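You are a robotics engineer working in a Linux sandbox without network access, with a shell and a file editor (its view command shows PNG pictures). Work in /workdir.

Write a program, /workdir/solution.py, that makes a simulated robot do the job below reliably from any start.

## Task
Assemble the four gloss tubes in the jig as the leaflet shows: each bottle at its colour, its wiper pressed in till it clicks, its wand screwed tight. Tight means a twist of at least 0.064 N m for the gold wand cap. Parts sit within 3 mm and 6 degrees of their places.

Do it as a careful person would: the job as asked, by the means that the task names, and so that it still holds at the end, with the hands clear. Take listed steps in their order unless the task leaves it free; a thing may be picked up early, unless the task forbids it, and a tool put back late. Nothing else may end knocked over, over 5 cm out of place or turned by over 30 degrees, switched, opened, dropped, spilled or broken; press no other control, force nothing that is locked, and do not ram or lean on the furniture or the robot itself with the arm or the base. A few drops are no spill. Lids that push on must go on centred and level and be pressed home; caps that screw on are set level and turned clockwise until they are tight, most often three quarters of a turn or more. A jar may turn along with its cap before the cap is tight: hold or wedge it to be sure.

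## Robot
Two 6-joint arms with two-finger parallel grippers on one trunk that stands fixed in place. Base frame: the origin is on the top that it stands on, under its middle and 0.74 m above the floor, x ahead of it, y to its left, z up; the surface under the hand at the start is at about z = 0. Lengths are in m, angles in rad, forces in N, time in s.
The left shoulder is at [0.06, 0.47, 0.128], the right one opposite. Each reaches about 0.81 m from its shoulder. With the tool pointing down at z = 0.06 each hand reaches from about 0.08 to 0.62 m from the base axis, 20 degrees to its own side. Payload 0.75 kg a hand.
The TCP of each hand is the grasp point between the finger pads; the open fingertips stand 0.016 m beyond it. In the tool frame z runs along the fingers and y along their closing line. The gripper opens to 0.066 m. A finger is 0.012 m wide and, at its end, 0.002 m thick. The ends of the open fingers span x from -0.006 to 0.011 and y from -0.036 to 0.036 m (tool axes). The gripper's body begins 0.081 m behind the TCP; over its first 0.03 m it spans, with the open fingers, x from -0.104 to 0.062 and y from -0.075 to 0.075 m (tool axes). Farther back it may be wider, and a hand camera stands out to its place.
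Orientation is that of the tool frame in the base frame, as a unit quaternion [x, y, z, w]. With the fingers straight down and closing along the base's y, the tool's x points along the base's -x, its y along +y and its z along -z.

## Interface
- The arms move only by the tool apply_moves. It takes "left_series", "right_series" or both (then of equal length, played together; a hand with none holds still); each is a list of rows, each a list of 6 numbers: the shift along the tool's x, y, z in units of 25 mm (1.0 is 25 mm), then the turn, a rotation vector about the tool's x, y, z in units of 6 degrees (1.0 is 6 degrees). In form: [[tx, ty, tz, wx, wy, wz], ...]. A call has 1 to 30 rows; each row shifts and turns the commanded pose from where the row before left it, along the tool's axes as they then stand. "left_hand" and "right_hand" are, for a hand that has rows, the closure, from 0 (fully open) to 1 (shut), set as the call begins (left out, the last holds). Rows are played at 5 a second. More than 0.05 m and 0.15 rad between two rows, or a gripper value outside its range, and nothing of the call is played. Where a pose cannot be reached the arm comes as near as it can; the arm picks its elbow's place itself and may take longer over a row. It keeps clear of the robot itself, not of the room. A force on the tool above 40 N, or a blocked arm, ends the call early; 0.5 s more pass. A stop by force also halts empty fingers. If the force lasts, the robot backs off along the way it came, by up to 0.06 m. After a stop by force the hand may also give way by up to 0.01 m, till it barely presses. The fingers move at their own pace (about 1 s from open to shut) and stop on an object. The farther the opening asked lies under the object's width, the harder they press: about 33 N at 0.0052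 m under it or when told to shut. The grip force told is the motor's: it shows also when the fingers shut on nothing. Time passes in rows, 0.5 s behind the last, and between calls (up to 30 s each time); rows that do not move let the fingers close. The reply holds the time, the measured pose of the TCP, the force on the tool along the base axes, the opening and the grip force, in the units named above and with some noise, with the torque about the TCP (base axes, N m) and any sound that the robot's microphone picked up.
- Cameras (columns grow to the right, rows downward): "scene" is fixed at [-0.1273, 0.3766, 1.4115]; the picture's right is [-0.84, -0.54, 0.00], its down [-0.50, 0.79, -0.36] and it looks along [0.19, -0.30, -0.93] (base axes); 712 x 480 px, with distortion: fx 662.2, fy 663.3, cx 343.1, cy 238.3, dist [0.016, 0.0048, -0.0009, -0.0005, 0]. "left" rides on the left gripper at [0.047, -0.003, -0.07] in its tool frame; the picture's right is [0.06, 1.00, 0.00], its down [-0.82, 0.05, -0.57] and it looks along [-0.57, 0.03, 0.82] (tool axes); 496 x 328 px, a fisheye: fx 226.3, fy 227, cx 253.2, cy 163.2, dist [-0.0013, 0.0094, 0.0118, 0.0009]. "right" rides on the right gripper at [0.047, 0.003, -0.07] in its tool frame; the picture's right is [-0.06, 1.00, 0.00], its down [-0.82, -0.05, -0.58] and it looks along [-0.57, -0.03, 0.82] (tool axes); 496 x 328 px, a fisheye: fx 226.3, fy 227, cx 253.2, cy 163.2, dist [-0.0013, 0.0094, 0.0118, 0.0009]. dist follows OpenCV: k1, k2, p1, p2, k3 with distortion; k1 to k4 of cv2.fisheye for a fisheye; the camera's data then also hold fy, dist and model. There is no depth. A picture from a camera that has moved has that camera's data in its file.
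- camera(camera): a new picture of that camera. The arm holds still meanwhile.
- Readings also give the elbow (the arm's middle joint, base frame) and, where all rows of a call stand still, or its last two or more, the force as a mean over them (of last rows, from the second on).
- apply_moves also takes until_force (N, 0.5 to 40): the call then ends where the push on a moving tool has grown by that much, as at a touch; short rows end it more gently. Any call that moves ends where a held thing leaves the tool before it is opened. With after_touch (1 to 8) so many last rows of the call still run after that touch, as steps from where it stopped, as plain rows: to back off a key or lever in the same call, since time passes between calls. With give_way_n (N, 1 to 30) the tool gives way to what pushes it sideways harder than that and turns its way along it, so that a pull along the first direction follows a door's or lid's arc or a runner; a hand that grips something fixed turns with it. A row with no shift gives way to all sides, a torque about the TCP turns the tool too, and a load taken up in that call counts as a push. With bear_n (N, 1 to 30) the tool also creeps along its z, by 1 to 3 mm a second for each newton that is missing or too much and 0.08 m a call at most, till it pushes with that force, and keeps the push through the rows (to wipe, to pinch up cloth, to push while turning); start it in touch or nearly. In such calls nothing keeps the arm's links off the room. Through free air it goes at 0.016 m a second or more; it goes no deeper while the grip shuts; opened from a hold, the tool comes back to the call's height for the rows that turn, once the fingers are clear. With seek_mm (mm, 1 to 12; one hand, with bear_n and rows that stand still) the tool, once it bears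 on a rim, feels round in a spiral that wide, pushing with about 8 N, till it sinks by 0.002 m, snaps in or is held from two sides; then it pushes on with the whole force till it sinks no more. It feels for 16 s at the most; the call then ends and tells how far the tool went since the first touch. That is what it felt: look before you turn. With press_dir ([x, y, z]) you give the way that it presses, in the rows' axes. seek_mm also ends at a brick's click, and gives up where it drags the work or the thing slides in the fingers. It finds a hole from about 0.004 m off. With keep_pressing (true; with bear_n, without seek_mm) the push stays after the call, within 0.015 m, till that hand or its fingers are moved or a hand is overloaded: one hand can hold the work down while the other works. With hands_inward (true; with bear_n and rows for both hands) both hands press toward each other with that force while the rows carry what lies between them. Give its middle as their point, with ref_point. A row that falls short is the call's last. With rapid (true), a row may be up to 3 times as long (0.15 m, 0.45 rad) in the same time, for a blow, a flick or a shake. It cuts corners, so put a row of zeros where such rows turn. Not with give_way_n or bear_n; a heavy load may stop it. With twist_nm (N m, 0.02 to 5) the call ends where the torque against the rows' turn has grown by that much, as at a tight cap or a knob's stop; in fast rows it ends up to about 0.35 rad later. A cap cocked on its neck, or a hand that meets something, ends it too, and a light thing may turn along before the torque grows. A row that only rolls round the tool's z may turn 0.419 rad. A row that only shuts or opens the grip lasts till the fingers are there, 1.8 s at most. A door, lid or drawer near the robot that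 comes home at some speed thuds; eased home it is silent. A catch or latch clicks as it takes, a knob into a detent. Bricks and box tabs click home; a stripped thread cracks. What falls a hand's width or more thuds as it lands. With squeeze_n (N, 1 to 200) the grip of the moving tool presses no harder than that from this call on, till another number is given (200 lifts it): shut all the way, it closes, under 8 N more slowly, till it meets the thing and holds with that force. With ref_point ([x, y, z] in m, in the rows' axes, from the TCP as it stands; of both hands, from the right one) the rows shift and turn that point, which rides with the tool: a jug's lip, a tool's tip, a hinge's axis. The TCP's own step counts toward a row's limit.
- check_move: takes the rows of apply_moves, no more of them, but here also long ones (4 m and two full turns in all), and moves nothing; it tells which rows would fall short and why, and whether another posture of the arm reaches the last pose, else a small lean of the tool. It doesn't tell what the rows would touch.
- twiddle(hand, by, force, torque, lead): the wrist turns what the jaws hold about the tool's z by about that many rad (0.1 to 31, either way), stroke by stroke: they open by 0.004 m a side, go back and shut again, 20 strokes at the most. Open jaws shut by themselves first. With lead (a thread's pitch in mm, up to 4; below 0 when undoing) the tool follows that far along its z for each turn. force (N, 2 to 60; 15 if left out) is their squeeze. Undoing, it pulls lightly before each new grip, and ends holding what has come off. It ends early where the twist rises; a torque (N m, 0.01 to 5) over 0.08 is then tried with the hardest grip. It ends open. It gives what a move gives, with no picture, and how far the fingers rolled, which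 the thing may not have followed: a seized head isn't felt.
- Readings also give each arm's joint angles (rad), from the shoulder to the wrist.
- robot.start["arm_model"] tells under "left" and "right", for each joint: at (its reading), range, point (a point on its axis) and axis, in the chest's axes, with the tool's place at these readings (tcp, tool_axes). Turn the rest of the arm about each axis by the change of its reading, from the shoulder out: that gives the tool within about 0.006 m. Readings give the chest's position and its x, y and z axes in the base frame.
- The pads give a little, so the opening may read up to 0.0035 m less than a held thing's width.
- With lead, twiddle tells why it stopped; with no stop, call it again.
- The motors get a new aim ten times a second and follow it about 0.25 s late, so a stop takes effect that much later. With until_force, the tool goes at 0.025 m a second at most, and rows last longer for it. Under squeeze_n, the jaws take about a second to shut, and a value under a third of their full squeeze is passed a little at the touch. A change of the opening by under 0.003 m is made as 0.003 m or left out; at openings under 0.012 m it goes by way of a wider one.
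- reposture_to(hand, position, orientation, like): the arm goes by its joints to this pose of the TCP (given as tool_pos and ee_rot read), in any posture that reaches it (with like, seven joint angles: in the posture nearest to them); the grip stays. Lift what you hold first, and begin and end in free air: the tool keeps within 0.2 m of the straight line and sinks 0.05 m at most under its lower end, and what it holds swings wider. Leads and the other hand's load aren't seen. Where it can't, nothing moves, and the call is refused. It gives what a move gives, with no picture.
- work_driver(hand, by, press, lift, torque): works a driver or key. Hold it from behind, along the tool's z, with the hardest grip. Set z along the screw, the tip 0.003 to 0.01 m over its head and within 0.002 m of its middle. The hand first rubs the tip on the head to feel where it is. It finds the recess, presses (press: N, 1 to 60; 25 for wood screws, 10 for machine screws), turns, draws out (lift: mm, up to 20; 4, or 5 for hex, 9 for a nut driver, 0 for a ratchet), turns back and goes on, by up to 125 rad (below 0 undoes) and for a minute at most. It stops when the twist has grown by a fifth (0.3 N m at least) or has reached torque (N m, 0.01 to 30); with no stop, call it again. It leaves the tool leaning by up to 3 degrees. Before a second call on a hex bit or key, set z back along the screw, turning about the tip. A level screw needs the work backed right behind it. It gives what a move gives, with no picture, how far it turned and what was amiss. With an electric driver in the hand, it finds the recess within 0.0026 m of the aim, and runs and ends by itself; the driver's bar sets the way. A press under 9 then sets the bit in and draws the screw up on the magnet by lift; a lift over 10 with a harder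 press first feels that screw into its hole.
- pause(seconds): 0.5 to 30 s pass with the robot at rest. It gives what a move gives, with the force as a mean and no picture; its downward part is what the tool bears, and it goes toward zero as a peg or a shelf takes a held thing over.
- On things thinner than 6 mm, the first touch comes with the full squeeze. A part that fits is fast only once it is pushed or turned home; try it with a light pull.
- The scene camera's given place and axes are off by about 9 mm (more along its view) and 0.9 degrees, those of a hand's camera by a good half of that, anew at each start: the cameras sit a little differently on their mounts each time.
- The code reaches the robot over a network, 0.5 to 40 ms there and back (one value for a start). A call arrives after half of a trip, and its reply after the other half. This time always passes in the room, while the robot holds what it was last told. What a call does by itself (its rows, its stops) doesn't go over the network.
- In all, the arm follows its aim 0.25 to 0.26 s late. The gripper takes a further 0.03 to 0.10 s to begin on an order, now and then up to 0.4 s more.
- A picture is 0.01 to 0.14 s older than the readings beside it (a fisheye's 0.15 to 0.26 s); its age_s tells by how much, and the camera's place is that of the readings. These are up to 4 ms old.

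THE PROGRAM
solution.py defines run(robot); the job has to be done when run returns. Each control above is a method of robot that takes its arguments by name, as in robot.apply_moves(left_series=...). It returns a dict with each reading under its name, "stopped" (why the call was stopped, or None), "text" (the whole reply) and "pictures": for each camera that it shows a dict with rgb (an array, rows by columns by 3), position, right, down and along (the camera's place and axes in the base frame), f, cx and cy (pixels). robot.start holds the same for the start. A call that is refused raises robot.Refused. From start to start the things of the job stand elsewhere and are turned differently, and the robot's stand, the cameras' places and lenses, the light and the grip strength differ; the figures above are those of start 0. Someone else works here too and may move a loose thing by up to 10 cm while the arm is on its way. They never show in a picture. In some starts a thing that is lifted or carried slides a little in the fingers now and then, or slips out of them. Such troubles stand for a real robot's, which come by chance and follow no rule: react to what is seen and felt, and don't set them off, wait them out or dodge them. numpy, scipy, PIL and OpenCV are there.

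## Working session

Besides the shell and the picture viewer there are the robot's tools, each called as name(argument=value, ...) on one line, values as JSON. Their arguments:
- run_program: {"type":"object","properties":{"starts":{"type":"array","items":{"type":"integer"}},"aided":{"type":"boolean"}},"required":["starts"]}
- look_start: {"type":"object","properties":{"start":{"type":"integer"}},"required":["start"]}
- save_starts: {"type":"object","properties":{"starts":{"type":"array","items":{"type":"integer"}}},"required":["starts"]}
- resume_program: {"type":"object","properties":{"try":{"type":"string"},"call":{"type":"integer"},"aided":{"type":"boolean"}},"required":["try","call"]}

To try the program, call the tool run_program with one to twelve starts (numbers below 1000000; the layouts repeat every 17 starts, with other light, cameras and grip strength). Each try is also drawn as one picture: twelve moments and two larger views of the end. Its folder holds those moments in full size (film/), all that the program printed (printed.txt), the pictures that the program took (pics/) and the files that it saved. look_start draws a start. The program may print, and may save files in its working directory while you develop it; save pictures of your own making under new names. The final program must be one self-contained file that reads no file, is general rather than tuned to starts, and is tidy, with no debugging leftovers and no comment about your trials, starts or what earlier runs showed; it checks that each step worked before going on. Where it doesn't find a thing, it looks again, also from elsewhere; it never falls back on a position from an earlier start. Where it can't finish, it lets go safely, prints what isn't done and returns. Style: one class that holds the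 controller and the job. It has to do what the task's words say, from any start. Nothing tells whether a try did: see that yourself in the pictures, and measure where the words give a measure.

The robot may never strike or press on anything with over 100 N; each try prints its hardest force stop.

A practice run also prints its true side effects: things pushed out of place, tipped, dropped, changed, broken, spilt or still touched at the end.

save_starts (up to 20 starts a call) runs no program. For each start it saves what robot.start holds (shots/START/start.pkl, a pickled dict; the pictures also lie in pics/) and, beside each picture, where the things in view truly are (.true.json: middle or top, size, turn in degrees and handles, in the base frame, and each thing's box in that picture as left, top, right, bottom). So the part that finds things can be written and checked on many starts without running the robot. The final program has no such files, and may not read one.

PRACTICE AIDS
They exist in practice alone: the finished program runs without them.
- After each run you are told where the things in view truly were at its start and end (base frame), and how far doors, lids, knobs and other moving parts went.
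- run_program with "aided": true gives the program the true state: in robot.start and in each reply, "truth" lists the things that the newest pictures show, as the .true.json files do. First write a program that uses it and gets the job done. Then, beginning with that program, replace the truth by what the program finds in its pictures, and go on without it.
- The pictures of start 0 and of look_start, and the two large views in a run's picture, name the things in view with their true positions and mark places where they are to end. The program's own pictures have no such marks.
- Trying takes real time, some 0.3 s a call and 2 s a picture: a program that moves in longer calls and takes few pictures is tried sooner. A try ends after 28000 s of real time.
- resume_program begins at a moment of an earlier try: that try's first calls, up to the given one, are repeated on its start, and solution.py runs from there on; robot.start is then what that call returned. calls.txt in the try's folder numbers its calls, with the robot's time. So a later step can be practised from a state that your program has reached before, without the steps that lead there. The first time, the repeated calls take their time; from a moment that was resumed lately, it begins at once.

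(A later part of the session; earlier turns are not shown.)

View /workdir/start0/pics/000_scene.png

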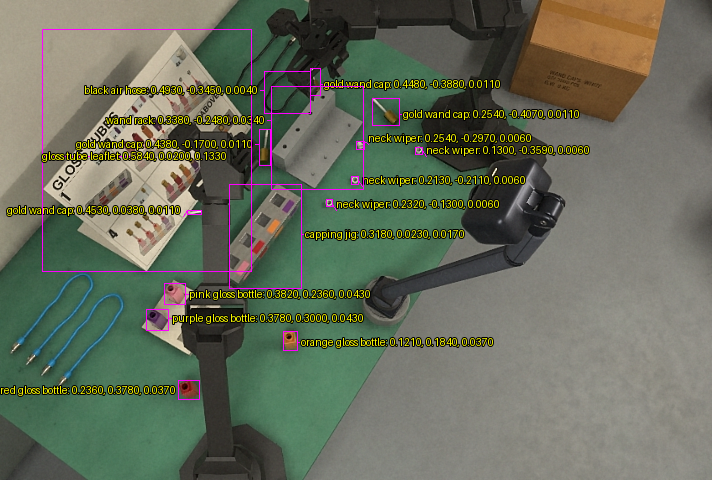

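```bash
cd /workdir; cat p1.py; echo ======; cat p3.py; echo ======; cat ctl.py; cat util.py; ls runs | head -50; ls runs/007*/ runs/007*/pics | head -80
```

```text
def bottle(x,p,yaw,P,v=False):
    h='left'; H=pose([-.0035,0,0],np.eye(3))
    G=tool([p[0],p[1],p[2]+.064],yaw)@H
    x.goj(h,up(G,.09),grip=.3); x.go(h,up(G,.035)); print('hover',x.refine(h,up(G,.035),v=v)); x.pic(h)
    x.go(h,G); print('down',x.err(h,G)*1e3,x.refine(h,G,v=v)); print('grip',x.grip(h,0)); x.go(h,up(G,.08),step=.02); x.pic(h); x.tell('bottle',np.array(p))
    G=tool([P[0],P[1],.008+.064],-90)@H
    x.goj(h,up(G,.09)); x.go(h,up(G,.03)); print('hover',x.refine(h,up(G,.03),pt=(0,0,.064),v=v)); x.pic(h); x.tell('bottle',np.array(P))
    for dz in(.022,.012,.002,-.003):
        x.go(h,up(G,dz),step=.005,learn=False); print(dz,x.err(h,up(G,dz),(0,0,.064))*1e3,x.F(h))
    x.pic(h); x.tell('bottle',np.array(P)); print(x.grip(h,.04)); x.go(h,up(G,.08),step=.02); x.pic(h); x.tell('bottle',np.array(P))
def job(x):
    x.goj('right',tool([.2,-.2,.2],60))
    bottle(x,[.256,.291,.006],-85,[.276,.044],True)
    bottle(x,[.314,.360,.006],-85,[.276,-.014])
    x.goj('left',tool([.25,.28,.2],-40))
    h='right'; H=pose([-.0035,0,0],np.eye(3))
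    for w,P in(([.164,-.044],[.276,-.014]),([.146,-.172],[.276,.044])):
        G=tool([w[0],w[1],.0085+.016],70)@H
        x.goj(h,up(G,.12),grip=.5); x.go(h,up(G,.015),step=.02); print('hover',x.refine(h,up(G,.015),pt=(0,0,.016))); x.pic(h); x.tell('wiper',np.array(w))
        x.go(h,G); print('down',x.refine(h,G,pt=(0,0,.016))); x.pic(h); print('grip',x.grip(h,0,squeeze_n=15)); x.pic(h); x.go(h,up(G,.12),step=.02); x.pic(h); x.tell('wiper',np.array(w))
        G=tool([P[0],P[1],.081+.0085+.016],70)@H
        x.goj(h,up(G,.03)); x.go(h,up(G,.004)); print('hover',x.refine(h,up(G,.004),pt=(0,0,.016))); x.pic(h); t=x.tell('wiper',np.array(P)); b=x.tell('bottle',np.array(P))
        G[:2,3]+=np.array(b['centre'][:2])-t['centre'][:2]; print('hover',x.refine(h,up(G,.004),pt=(0,0,.016))); x.pic(h); x.tell('wiper',np.array(P))
        for dz in(0,-.003,-.006,-.009):
            x.go(h,up(G,dz),step=.005,learn=False); print(dz,x.err(h,up(G,dz),(0,0,.016))*1e3,x.F(h),x.last[h+'_grip_width']); x.pic(h); x.tell('wiper',np.array(P))
        print(x.grip(h,.03)); x.go(h,up(G,.02)); x.pic(h); x.tell('wiper',np.array(P))
        print(x.grip(h,.010)); print('hover',x.refine(h,up(G,.006),pt=(0,0,.016))); x.pic(h)
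        for dz in(0,-.005,-.010,-.015,-.02,-.026,-.032):
            r=x.go(h,up(G,-.0085+dz),step=.05,learn=False); print(dz,x.err(h,up(G,-.0085),(0,0,.016))*1e3,x.F(h),x.last[h+'_grip_width'])
            if 'click' in r['text'] or r['stopped']: break
        x.go(h,up(G,.03)); x.pic(h); x.tell('wiper',np.array(P)); x.go(h,up(G,.06),step=.03)
======
def roll(x,h,a,step=.4,dz=0,**kw):
    n=int(np.ceil(abs(a)/step)); C=x.C[h]
    return x.call('apply_moves',**{h+'_series':x.rows(h,[C@pose([0,0,dz*(i+1)/n],Rz(a*(i+1)/n)) for i in range(n)])},**kw)
def job(x):
    h='right'; P=np.array([.276,-.014,.085]); G=tool(P+[0,0,.024],70); q=ik(h,G); q[5]=-2.9+x.off[h][5]; G=fk(h,q)
    x.goj(h,up(G,.02)); x.go(h,G); print(x.refine(h,G))
    def rep(tag,pic=False):
        r=x.last; print(tag,'q6 %.3f lag %.1f'%(x.q(h)[5],(ik(h,x.C[h])-x.q(h))[5]*1e3),'M',r[h+'_moment'],'F',r[h+'_ft_force'],x.err(h,G)[:3]*1e3,r[h+'_grip_width'],r[h+'_gripper_force'],r['t'])
        if pic: x.pic(h); x.tell('wand',P)
    for k in range(2):
        x.grip(h,0,squeeze_n=12); rep('grip',True)
        for i in range(2): roll(x,h,2.8,dz=.0013,twist_nm=.05); rep('turn',True)
        x.grip(h,.036); roll(x,h,-5.6); rep('back')
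    x.grip(h,0,squeeze_n=20); rep('grip',True); print('call',len(x.log))
    for i in range(45):
        r=roll(x,h,.07); rep(i,i%5==4 or 'heard' in r['text'])
    x.grip(h,.04); rep('open',True); x.tell('bottle',P); x.tell('jig',np.array([.268,.073]))
======
import pickle, itertools
DOWN=np.diag([-1.,1,-1]); inv=np.linalg.inv
def Rz(a): return rv([0,0,a])
def tool(p,yaw=0,tilt=0,side=0):
    return pose(p,Rz(np.radians(yaw))@DOWN@rv([0,np.radians(tilt),0])@rv([np.radians(side),0,0]))
def up(T,dz): return pose(T[:3,3]+[0,0,dz],T[:3,:3])
def line(A,B,step=.01,ang=.1):
    w=logR(A[:3,:3].T@B[:3,:3]); d=B[:3,3]-A[:3,3]
    n=int(max(1,np.ceil(np.linalg.norm(d)/step),np.ceil(np.linalg.norm(w)/ang)))
    return np.array([pose(A[:3,3]+d*(i+1)/n,A[:3,:3]@rv(w*(i+1)/n)) for i in range(n)])
def load(h,q):
    T,E,W=fk(h,q,True); S=np.array([.06,.47 if h=='left' else -.47]); r=lambda P:np.linalg.norm(P[...,:2]-S,axis=-1)
    return 9.81*(.78*np.sin(q[...,1]+A0)*L1+.47*r(W)+.72*r(T[...,:3,3]-.1*T[...,:3,2]))
CAL={3:{'left':[-0.00423,-0.00594,0.00714,0.02704,-0.01385,-0.06188],'right':[0.02026,0.00429,-0.00757,-0.04923,-0.0001,-0.07233]}}
MASKS=np.array(list(itertools.product((0,1),repeat=6)),bool)
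np.set_printoptions(precision=1,suppress=True,linewidth=200)
class X:
    def __init__(s,robot,cal=3):
        s.r=robot; st=robot.start; s.log=[('start',{},st,None)]; s.last=st; s.off={h:np.array(v) for h,v in CAL[cal].items()}
        s.C={}; s.dir={}; s.bias={}; s.wid={}
        for h in('left','right'):
            q=s.q(h); T=rd(st,h)
            if T[2,2]<-.9995 and st['t']==0: q[1]-=q[1]+q[2]+q[4]-np.pi; T=pose(fk(h,q)[:3,3],DOWN)
            s.C[h]=T; s.dir[h]=np.zeros(6); s.bias[h]=np.zeros(6); s.wid[h]=np.array([2.5,0,5,2.5,2.5,3])*1e-3
    def q(s,h): return ik(h,rd(s.last,h))
    def T(s,h): return fk(h,s.q(h)+s.off[h])
    def call(s,name,**kw):
        r=getattr(s.r,name)(**kw)
        if 'left_tool_pos' in r:
            s.last=r; extra=[l for l in r['text'].split('\n') if not l.startswith(('t:','left_','right_','chest')) and 'allow a turn' not in l and 'stops so far' not in l]
            if r.get('stopped') or extra: print('  #',len(s.log),name,r['stopped'],extra)
            if r.get('stopped') or 'out of reach' in r['text'] or name=='twiddle':
                for h in s.C:
                    if h+'_series' in kw or kw.get('hand')==h: s.C[h]=rd(r,h); s.dir[h][:]=0
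        s.log.append((name,kw,r,{h:s.C[h].copy() for h in s.C}))
        return r
    def rows(s,h,Ts):
        out=[]
        for T in Ts:
            D=inv(s.C[h])@T; out.append([float(v) for v in np.r_[D[:3,3]/.025,logR(D[:3,:3])/np.radians(6)]]); s.C[h]=T.copy()
        return out
    def send(s,h,Qc,grip=None,hold=0,**kw):
        Ts=[];a=ik(h,s.C[h])
        for b in Qc:
            for n in range(1,199):
                P=fk(h,a+(b-a)*np.linspace(0,1,n+1)[:,None]); D=inv(P[:-1])@P[1:]
                if np.linalg.norm(D[:,:3,3],axis=1).max()<.042 and np.linalg.norm(logR(D[:,:3,:3]),axis=1).max()<.145: break
            Ts+=list(P[1:]); a=b
        Ts+=[Ts[-1]]*hold
        if grip is not None: kw[h+'_hand']=grip
        for i in range(0,len(Ts),30):
            r=s.call('apply_moves',**{h+'_series':s.rows(h,Ts[i:i+30])},**kw)
            if r.get('stopped') or 'out of reach' in r['text']: break
        return r
    def lag(s,h,q,d):
        g=load(h,q); b=s.bias[h].copy(); w=s.wid[h].copy(); b[1]+=.002-.0012*g; w[1]+=.009+.0014*g
        return b+w*d
    def follow(s,h,Q,learn=True,**kw):
        Qc=[];a=s.q(h);d=s.dir[h];q0=a.copy()
        for b in Q:
            m=np.abs(b-a)>.001; d[m]=np.sign(b-a)[m]; a=np.where(m,b,a); Qc.append(b+s.lag(h,b,d))
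        r=s.send(h,Qc,**kw)
        if learn and not r['stopped']:
            e=np.clip(Q[-1]-s.q(h),-.01,.01)*(np.abs(Q[-1]-q0)>.002); s.bias[h]+=.3*e; s.wid[h]+=.12*e*d
        return r
    def goj(s,h,*Gs,**kw):
        Q=[ik(h,G)-s.off[h] for G in Gs]; a=Q[-2] if len(Q)>1 else s.q(h); b=Q[-1]; m=np.abs(b-a).max()
        if m>.06: Q=Q[:-1]+[b+(a-b)*.05/m,b+(a-b)*.012/m,b]
        return s.follow(h,Q,**kw)
    def go(s,h,G,step=.012,**kw):
        return s.follow(h,ik(h,line(s.T(h),G,step))-s.off[h],**kw)
    def err(s,h,G,pt=(0,0,0)):
        T=s.T(h); pt=np.r_[pt,1]; return np.r_[((G-T)@pt)[:3],logR(G[:3,:3]@T[:3,:3].T)]
    def refine(s,h,G,pt=(0,0,0),tol=(.0004,.0004,.0007,.015,.015,.015),n=5,v=False):
        tol=np.array(tol); stuck=np.zeros(6)
        for it in range(n):
            q=s.q(h); T=s.T(h); e=s.err(h,G,pt)
            if v: print('    ref',e*1e3)
            if np.abs(e/tol).max()<1: break
            P=fk(h,q+s.off[h]+np.eye(6)*1e-4); J=np.c_[((P-T)@np.r_[pt,1])[:,:3],logR(P[:,:3,:3]@T[:3,:3].T)].T/1e-4/tol[:,None]
            best=None
            for m in MASKS[1:]:
                d=np.zeros(6); d[m]=np.linalg.solve(J[:,m].T@J[:,m]+np.eye(m.sum())*400,J[:,m].T@(e/tol))
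                sd=np.where(np.sign(d)==s.dir[h],.001,.002)*[.7,1.5,1.5,1,1,1]
                c=np.sum((J@d-e/tol)**2)+np.sum((J*sd)[:,m]**2)
                if best is None or c<best[0]: best=(c,d,m)
            c,d,m=best; qc=ik(h,s.C[h]); sg=np.sign(d); same=(sg==s.dir[h])&m; rev=m&~same
            qc[same]+=d[same]; s.dir[h][m]=sg[m]; qc[rev]=(q+d+s.lag(h,q,s.dir[h]))[rev]
            s.send(h,[qc]); 
            if v: print('      want',d*1e3,'got',(s.q(h)-q)*1e3,rev*1)
        return s.err(h,G,pt)*1e3
    def grip(s,h,w,n=1,**kw):
        r=s.call('apply_moves',**{h+'_series':[[0.]*6]*n,h+'_hand':float(np.clip(1-w/.066,0,1))},**kw); return r[h+'_grip_width'],r[h+'_gripper_force']
    def pic(s,c):
        r=s.call('camera',camera=c); s.truth=r.get('truth'); return r['pictures'][c]
    def tell(s,key,near):
        L=s.truth if isinstance(s.truth,list) else s.truth['things']
        L=[t for t in L if key in t['name'] and np.linalg.norm(np.array(t['centre'][:2])-near[:2])<.05]
        for t in L: print('   T',t['name'],np.array(t['centre'])*1e3,t['yaw'],t['tilt'],t['foot_top_z'])
        return L[0] if L else None
    def F(s,h): return np.array(s.last[h+'_ft_force'])
    def save(s): pickle.dump(s.log,open('log.pkl','wb'))
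def run(robot):
    x=X(robot)
    try: job(x)
    finally: x.save()
import pickle,numpy as np
from PIL import Image,ImageDraw
def pics(run,cam=None):
    log=pickle.load(open(f'/workdir/runs/{run}/log.pkl','rb')); out=[]; last=log[0][2]
    for e in log[1:]:
        n,kw,r=e[:3]
        if n=='camera':
            if cam is None or kw['camera'] in cam: p=r['pictures'][kw['camera']]; p['name']=kw['camera']; p['read']=last; p['truth']=r.get('truth'); out.append(p)
        elif 'left_tool_pos' in r: last=r
    return out
def sheet(ims,path,cols=4,z=1,box=None):
    ims=[Image.fromarray(i) if isinstance(i,np.ndarray) else i for i in ims]
    if box: ims=[i.crop(box) for i in ims]
    w,h=int(ims[0].size[0]*z),int(ims[0].size[1]*z); W=Image.new('RGB',(w*cols,h*((len(ims)+cols-1)//cols)))
    for k,i in enumerate(ims):
        i=i.resize((w,h),Image.BICUBIC); ImageDraw.Draw(i).text((3,3),str(k),fill='yellow'); W.paste(i,((k%cols)*w,(k//cols)*h))
    W.save(path)
002_start3
003_start3
003_start7
004_start3
005_start1
005_start4
005_start8
006_start1
006_start8
007_start3
008_start3
009_start3
010_start17
010_start18
010_start19
010_start20
010_start21
010_start22
010_start23
010_start24
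010_start25
011_start26
011_start27
011_start28
011_start29
011_start30
011_start31
011_start32
011_start33
runs/007_start3/:
calls.txt
film
film.png
log.pkl
pics
printed.txt
solution.py

runs/007_start3/pics:
000_left.json
000_left.png
000_right.json
000_right.png
000_scene.json
000_scene.png
011_left.json
011_left.png
018_left.json
018_left.png
027_left.json
027_left.png
033_left.json
033_left.png
036_left.json
036_left.png
046_left.json
046_left.png
056_left.json
056_left.png
065_left.json
065_left.png
071_left.json
071_left.png
074_left.json
074_left.png
085_right.json
085_right.png
093_right.json
093_right.png
095_right.json
095_right.png
097_right.json
097_right.png
106_right.json
106_right.png
113_right.json
113_right.png
115_right.json
115_right.png
117_right.json
117_right.png
120_right.json
120_right.png
122_right.json
122_right.png
125_right.json
125_right.png
133_right.json
133_right.png
143_right.json
143_right.png
153_right.json
153_right.png
161_right.json
161_right.png
163_right.json
163_right.png
166_right.json
166_right.png
174_right.json
174_right.png
175_right.json
175_right.png
177_right.json
177_right.png
179_right.json
179_right.png
181_right.json
181_right.png
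```

```bash
cd /workdir; cat t14.py; echo; cat t15.py; echo; cat t11.py; ls viz | head -80; free -m; nproc
```

```text
from t12 import *
import cProfile,pstats
KEY={'wand':'wand cap','wiper':'wiper',**{c:c+' gloss' for c in COLOURS}}
def centre(kind,T): return spot(T,[0,0,{'wand':-.0125,'wiper':.00625}.get(kind,.0365)])
def crop(v,k,T,r=30,z=3):
    u=np.round(project(v,middle(k,T))).astype(int); im=np.pad(draw(v,[(SHAPES[k],T)],z),((r*z,)*2,(r*z,)*2,(0,0))); return im[u[1]*z:(u[1]+2*r)*z,u[0]*z:(u[0]+2*r)*z]
if __name__=='__main__':
  ims=[]; pr=cProfile.Profile(); pr.enable()
  for s in (27,28):
    views,T=calibrated(s); things={k:tpose(T,k) for k in FURNITURE}; others=[(SHAPES[k],T) for k,T in things.items()]
    for k in ('orange','wiper','wand'):
        F=search(views,k,things,3 if k in COLOURS else 10); tr=[x for x in T if KEY[k] in x['name']]; n=0
        for f in F:
            if min(norm(centre(k,f.pose)-x['centre']) for x in tr)>.015 and n<2:
                n+=1; print(s,k,f.z,f.si,round(f.sc,2),round(f.share,2),f.shown,f.pose[:3,3]*1e3); ims+=[crop(v,k,f.pose) for v in (best_views(views,k,f.pose,others)*2)[:2]]
  pr.disable(); pstats.Stats(pr).sort_stats('tottime').print_stats(8)
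  util.sheet(ims,'viz/a.png',cols=8)

from vz import *
A=old_views('007_start3')
J=[(SHAPES['jig'],pose([.268,.073,0])),(SHAPES['board'],pose([.285,.326,0],turn(Z,5*DEG)))]
obs=[(A[0],'orange',pose([.2555,.291,.006],turn(Z,5*DEG)),J),(A[1],'orange',A[1].tool@pose([.0035,0,.064],TOOL_DOWN),[]),(A[4],'orange',pose([.276,.044,.010]),J),(A[5],'purple',pose([.314,.360,.006],turn(Z,5*DEG)),J),(A[6],'purple',A[6].tool@pose([.0035,0,.064],TOOL_DOWN),[]),(A[9],'purple',pose([.276,-.014,.010]),J),(A[9],'orange',pose([.276,.044,.010]),J),(A[3],'orange',pose([.276,.044,.010]),J)]
def shape(k,w,hb,rn,rb,z0): return [block((-w,w),(-w,w),(z0,hb),k,spacing=2),drum(rn,(hb,73),k),drum(rb,(72.9,73),'dark')]
def score(d,show=None):
    s=0
    for v,k,T,o in obs:
        P=shape(k,*d); f=fit([v],P,T,[4*MM]*3+[1*DEG,1*DEG,8*DEG],pose(middle(k,T)),reaches=(8,5,3,2),others=o)
        pts,px,n,cu=outline(v,P,f.pose,o); g,c=find_edges(v,px,n,cu,3); s+=(c*np.exp(-g*g/.5)).sum()/len(g)
        if show is not None: print((f.pose-T)[:3,3]*1e3,rotvec(f.pose[:3,:3]@T[:3,:3].T)/DEG,round(f.share,2)); show.append(crop(v,k,f.pose,45,4,P))
    return s
d=[12,62,8,6,0]
for it in range(2):
  for i,vals in enumerate([np.arange(11.4,12.3,.15),np.arange(58,65,1),np.arange(6.8,8.3,.25),np.arange(5.6,6.7,.15),np.arange(-3,4,1)]):
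    sc=[score(d[:i]+[x]+d[i+1:]) for x in vals]; d[i]=vals[np.argmax(sc)]
    if it: print(i,vals,np.array(sc))
ims=[]; score(d,ims); util.sheet(ims,'viz/a.png',cols=4)

from vz import *
from t6 import root
import pickle
def torques(h,q):
    side=-SIDE[h]; T,E,W=skeleton(h,q); S=SHOULDER[h]; w=turn(Z,side*q[0]); fa=w@turn(Y,q[1]+q[2]-np.pi/2); r4=fa@turn(X,side*q[3])
    masses=[(.8,(S+E)/2+0.2*(E-S),1),(.5,(E+W)/2,2),(.75,spot(T,[-.01,0,-.11]),5)]
    J=[(S,UP*side),(S,w[:,1]),(E,w[:,1]),(W,fa[:,0]*side),(W,r4[:,1]),(W,T[:3,2]*side)]
    return np.array([sum(m*9.81*np.cross(c-p,-UP)@a for m,c,l in masses if l>=i) for i,(p,a) in enumerate(J)])
A=[]
for s in range(17,34):
    C=pickle.load(open(f'viz/cal{s}.pkl','rb')); st,V,T=data.load(s); Jt=[t for t in T if 'jig' in t['name']][0]; J=pose([*Jt['centre'][:2],0])
    for h in SIDE:
        M,ff,b,L=C[h]; O=[]; last=L[0][0]
        for q,P,f in L:
            if f and f.share>.7 and f.shown>100: O.append((q,P,f,root(inv(inv(f.known+np.eye(6))+np.diag(np.array([.3*MM]*3+[.06*DEG]*3)**2))),torques(h,q),np.sign(q-last)))
            last=q
        A.append((h,M,ff,J,O))
M=np.array([(a[1][:3,3]-CAMERA_MOUNT[a[0]][:3,3])/MM for a in A]); print('mount mean',M.mean(0))
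def lin(a):
    h,M,ff,J,O=a
    def res(x):
        r=[]
        for q,P,f,L,tau,sg in O:
            T=P@inv(forward(h,q+x[:6]+x[12:18]*tau+x[18:24]*sg+x[24:30]*np.tanh(tau/.05))@M@pose(x[6:9]+x[30:33],rot(x[9:12])))@J; r.append(L@np.r_[T[:3,3]-f.pose[:3,3],rotvec(T[:3,:3]@f.pose[:3,:3].T)])
        return np.concatenate(r+[x[:6]/np.array([.02,.02,.02,.06,.03,.06]),root(ff.known+np.diag(np.array([5*MM]*3+[.35*DEG]*3)**-2))@x[6:12]])
    x=np.r_[least_squares(lambda y:res(np.r_[y,np.zeros(21)]),np.zeros(12),x_scale=.01).x,np.zeros(21)]; r=res(x)
    return r,np.array([(res(x+1e-5*e)-r)/1e-5 for e in np.eye(33)]).T
Ls=[lin(a) for a in A]; pickle.dump(Ls,open('viz/lin.pkl','wb'))
def solve(own,shared,sd=.01):
    Rr=[];Jj=[];dof=0
    for r,Jm in Ls:
        Jo=Jm[:,list(range(12))+own]; Jo=np.vstack([Jo,np.eye(Jo.shape[1])[12:]/sd]); pad=len(own); Pm=np.eye(len(Jo))-Jo@np.linalg.pinv(Jo)
        Rr.append(Pm@np.r_[r,np.zeros(pad)]); Jj.append(Pm@np.vstack([Jm[:,shared],np.zeros((pad,len(shared)))])); dof+=len(r)-12
    r=np.concatenate(Rr); Jm=np.vstack(Jj); x=-np.linalg.lstsq(Jm,r,rcond=None)[0] if shared else np.zeros(0)
    print(own,shared,'chi2/dof %.2f'%(np.sum((r+Jm@x)**2)/dof),x*1e3)
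solve([],[]); solve([],[13,14,15,16,17]); solve([],list(range(18,24))); solve([],[27,28,29]); solve([],[30,31,32]); solve([13,14,15,16],[]); solve(list(range(18,24)),[]); solve([27,28,29],[]); solve([],[13,14,15,16,18,19,20,21,22,23,27,28,29,30,31,32])
a.png
b.png
bun17.pkl
bun18.pkl
bun19.pkl
bun20.pkl
bun21.pkl
bun22.pkl
bun23.pkl
bun24.pkl
bun25.pkl
bun26.pkl
bun27.pkl
bun28.pkl
bun29.pkl
bun30.pkl
bun31.pkl
bun32.pkl
bun33.pkl
cal17.pkl
cal18.pkl
cal19.pkl
cal20.pkl
cal21.pkl
cal22.pkl
cal23.pkl
cal24.pkl
cal25.pkl
cal26.pkl
cal27.pkl
cal28.pkl
cal29.pkl
cal30.pkl
cal31.pkl
cal32.pkl
cal33.pkl
edges.pkl
h0.png
hl.png
lin.pkl
o1.txt
o2.txt
s0.png
sc3.png
sc7.png
scenes0.png
scenes1.png
scenes2.png
               total        used        free      shared  buff/cache   available
Mem:            3984         259        3815          13          67        3724
Swap:              0           0           0
2
```

```bash
cd /workdir; df -h . | tail -1; tail -32 runs/009_start3/printed.txt | cut -c1-170; head -5 runs/009_start3/calls.txt | cut -c1-200; head -c 1500 viz/o1.txt; grep -h "heard" -r runs/007_start3/printed.txt | cut -c1-200
```

```text
/dev/vda        252G  2.2G   79G   3% /
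22 q6 -1.292 lag 7.9 M [-0.3, 0.06, 0.17] F [2.0, 2.2, -0.1] [0.6 2.  0.2] 0.0207 18.9 249.8
23 q6 -1.222 lag 7.3 M [-0.31, 0.13, 0.19] F [0.7, 1.4, 0.6] [0.7 1.9 0.2] 0.0205 19.0 250.5
24 q6 -1.154 lag 10.0 M [-0.31, 0.08, 0.26] F [1.3, 1.6, 0.4] [0.9 1.8 0.1] 0.0205 18.5 251.2
   T gold wand cap [276. -14.  62.] 90.0 1 [0.018, 0.105]
25 q6 -1.090 lag 15.7 M [-0.36, 0.1, 0.33] F [2.8, 2.4, 2.0] [ 1.2  1.3 -0. ] 0.0205 18.9 252.0
26 q6 -1.023 lag 18.5 M [-0.21, 0.0, 0.3] F [0.2, -1.9, 0.0] [1.8 1.3 0. ] 0.0207 19.1 252.8
27 q6 -0.952 lag 17.4 M [-0.3, 0.09, 0.23] F [-0.6, 0.5, -0.1] [1.7 1.2 0. ] 0.0209 20.1 253.5
28 q6 -0.879 lag 14.5 M [-0.05, 0.04, 0.26] F [-1.3, -2.1, 0.5] [ 1.9  1.  -0.2] 0.0209 18.8 254.3
29 q6 -0.799 lag 4.2 M [-0.08, 0.11, 0.16] F [0.2, -0.7, 0.5] [ 1.3  1.2 -0.2] 0.0207 19.4 255.1
   T gold wand cap [275. -14.  62.] 90.0 0 [0.018, 0.105]
30 q6 -0.732 lag 7.6 M [0.05, -0.08, 0.14] F [-2.0, -5.0, -0.1] [ 1.9  1.1 -0.5] 0.0205 19.0 255.8
31 q6 -0.663 lag 8.8 M [-0.05, 0.1, 0.2] F [0.2, 1.5, 0.0] [ 1.7  1.2 -0.5] 0.0205 18.9 256.6
32 q6 -0.596 lag 11.8 M [-0.18, 0.19, 0.26] F [2.3, 3.1, 0.6] [ 1.5  1.2 -0.5] 0.0205 18.0 257.3
33 q6 -0.535 lag 20.8 M [-0.11, 0.11, 0.31] F [0.9, 1.8, 0.9] [ 1.6  0.8 -0.5] 0.0205 19.0 258.2
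34 q6 -0.459 lag 14.4 M [0.16, -0.02, 0.26] F [-1.7, -3.7, -0.9] [ 1.6  1.4 -0.4] 0.0207 19.4 259.0
   T gold wand cap [275. -14.  62.] 90.0 1 [0.018, 0.106]
35 q6 -0.389 lag 14.6 M [-0.15, 0.15, 0.24] F [-0.7, -1.3, -0.5] [ 1.8  0.9 -0.7] 0.0207 19.4 259.8
36 q6 -0.314 lag 9.5 M [0.1, -0.05, 0.18] F [-3.0, -6.1, -1.0] [ 1.9  1.1 -1.1] 0.0207 18.7 260.6
37 q6 -0.245 lag 11.1 M [-0.08, 0.14, 0.22] F [-0.8, 0.1, -0.5] [ 1.8  0.7 -1.2] 0.0205 19.1 261.4
38 q6 -0.171 lag 6.3 M [0.14, -0.01, 0.14] F [-3.6, -6.8, -5.5] [ 2.1  0.8 -2. ] 0.0205 18.9 262.2
39 q6 -0.103 lag 9.0 M [-0.11, 0.19, 0.22] F [-0.1, -0.7, -0.8] [ 2.   0.5 -2. ] 0.0203 18.5 263.0
   T gold wand cap [275. -14.  63.] 90.0 1 [0.019, 0.107]
40 q6 -0.041 lag 16.9 M [-0.01, 0.05, 0.31] F [-0.8, -1.5, -3.0] [ 1.8  0.5 -2.1] 0.0203 18.4 263.9
41 q6 0.030 lag 15.7 M [0.11, 0.01, 0.31] F [-2.3, -4.5, -4.8] [ 1.2  0.7 -2.1] 0.0205 19.0 264.6
42 q6 0.103 lag 13.0 M [0.05, -0.02, 0.25] F [-0.1, -2.2, -1.5] [ 1.1  0.6 -2.1] 0.0207 19.5 265.3
43 q6 0.174 lag 12.1 M [0.16, -0.03, 0.21] F [0.1, -2.4, -3.1] [ 1.   0.8 -2.1] 0.0207 19.9 266.1
44 q6 0.241 lag 14.3 M [-0.17, -0.03, 0.22] F [1.7, 3.3, 0.8] [ 1.   0.9 -2.2] 0.0207 18.7 266.8
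   T gold wand cap [275. -14.  63.] 90.0 0 [0.02, 0.107]
open q6 0.255 lag 0.7 M [-0.07, 0.05, 0.02] F [1.1, 3.0, 0.2] [ 0.9  0.9 -2.2] 0.0397 0.2 268.0
   T gold wand cap [275. -14.  61.] 91.0 0 [0.017, 0.104]
   T purple gloss bottle [275. -14.  47.] -90.0 0 [0.01, 0.083]
   T capping jig [268.  73.  17.] -90.0 0 [0.0, 0.034]
1 2.4 s apply_moves
2 5.3 s apply_moves
3 6.9 s apply_moves
4 7.6 s apply_moves
5 8.3 s apply_moves
17 | 0.22/0.69(3,-1,t1) 0.05/0.22X | 0.22/0.75(4,-1,t0) | 0.27/0.59(1,1,t0) 0.04/0.19X | 0.18/0.72(3,-3,t1) 
   wiper 0.36/0.87(1,-0,t1) 0.27/0.85(1,1,t1) 0.32/0.69(2,2,t1) 0.16/0.37X 0.13/0.38X 0.10/0.41X [4] 14s 
   wand 0.27/0.85(1,-1,t1) 0.28/0.76(2,2,t1) 0.20/0.86(1,-0,t0) 0.21/0.80(1,0,t1) 0.08/0.62X 0.08/0.51(3,1,t3) [4] 11s
18 | 0.18/0.62(3,-3,t0) 0.05/0.23X | 0.21/0.69(0,-1,t0) | 0.14/0.71(4,-2,t1) 0.04/0.17X | 0.18/0.62(2,-3,t1) 
   wiper 0.30/0.89(1,1,t3) 0.23/0.86(0,3,t2) 0.17/0.91(1,6,t2) 0.15/0.90(1,3,t1) 0.17/0.42X 0.18/0.38X [4] 7s 
   wand 0.20/0.91(1,1,t-0) 0.20/0.73(1,3,t2) 0.24/0.64(1,-0,t-0) 0.09/0.79(1,2,t1) 0.07/0.49X 0.08/0.43(7,8,t1) [4] 6s
19 | 0.15/0.66(2,-3,t1) 0.04/0.20X | 0.17/0.66(1,-1,t1) 0.04/0.23X | 0.16/0.64(1,-1,t0) 0.06/0.18X | 0.17/0.79(3,-3,t1) 
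   wiper 0.26/0.90(2,2,t2) 0.21/0.86(2,2,t0) 0.18/0.86(2,1,t0) 0.17/0.78(2,1,t1) 0.14/0.46X 0.15/0.41X [4] 7s 
   wand 0.26/0.79(4,-0,t-1) 0.25/0.74(2,2,t0) 0.18/0.79(1,2,t2) 0.10/0.73(3,1,t2) 0.08/0.50X 0.08/0.48(14,2,t4) [4] 5s
20 | 0.16/0.67(1,-1,t1) | 0.19/0.66(2,-2,t1) 0.05/0.22X | 0.22/0.72(1,-1,t1) 0.06/0.17X | 0.24/0.65(1,-1,t1) 
   wiper 0.37/0.87(1,2,t1) 0.30/0.89(1,1,t1) 0.20/0.85(1,2,t0) 0.20/0.75(2,1,t1) 0.17/0.45X 0.17/0.40X [4] 7s 
   wand 0.32/0.82(2,-0,t2) 0.19/0.80(1,-1,t-2) 0.22/0.70(4,-0,t-0) 0.22/0.65(4,-1,t0) 0.10/0.50(12,-0,t-0) 0.08/0.54X [4] 5s
21 | 0.16/0.60(3,-5,t1) 0.08/0.31(5,9,t4) | 0.15/0.74(4,-2,t1) | 0.12/0.68(4,-1,t0) 0.04/0.14X | 0.16/0.71(2,-2,t0) 
   wiper 0.4  # 118 apply_moves None ['heard: snap']
  # 174 apply_moves None ['heard: snap', 'stops so far: 1, the hardest at 43 N']
```

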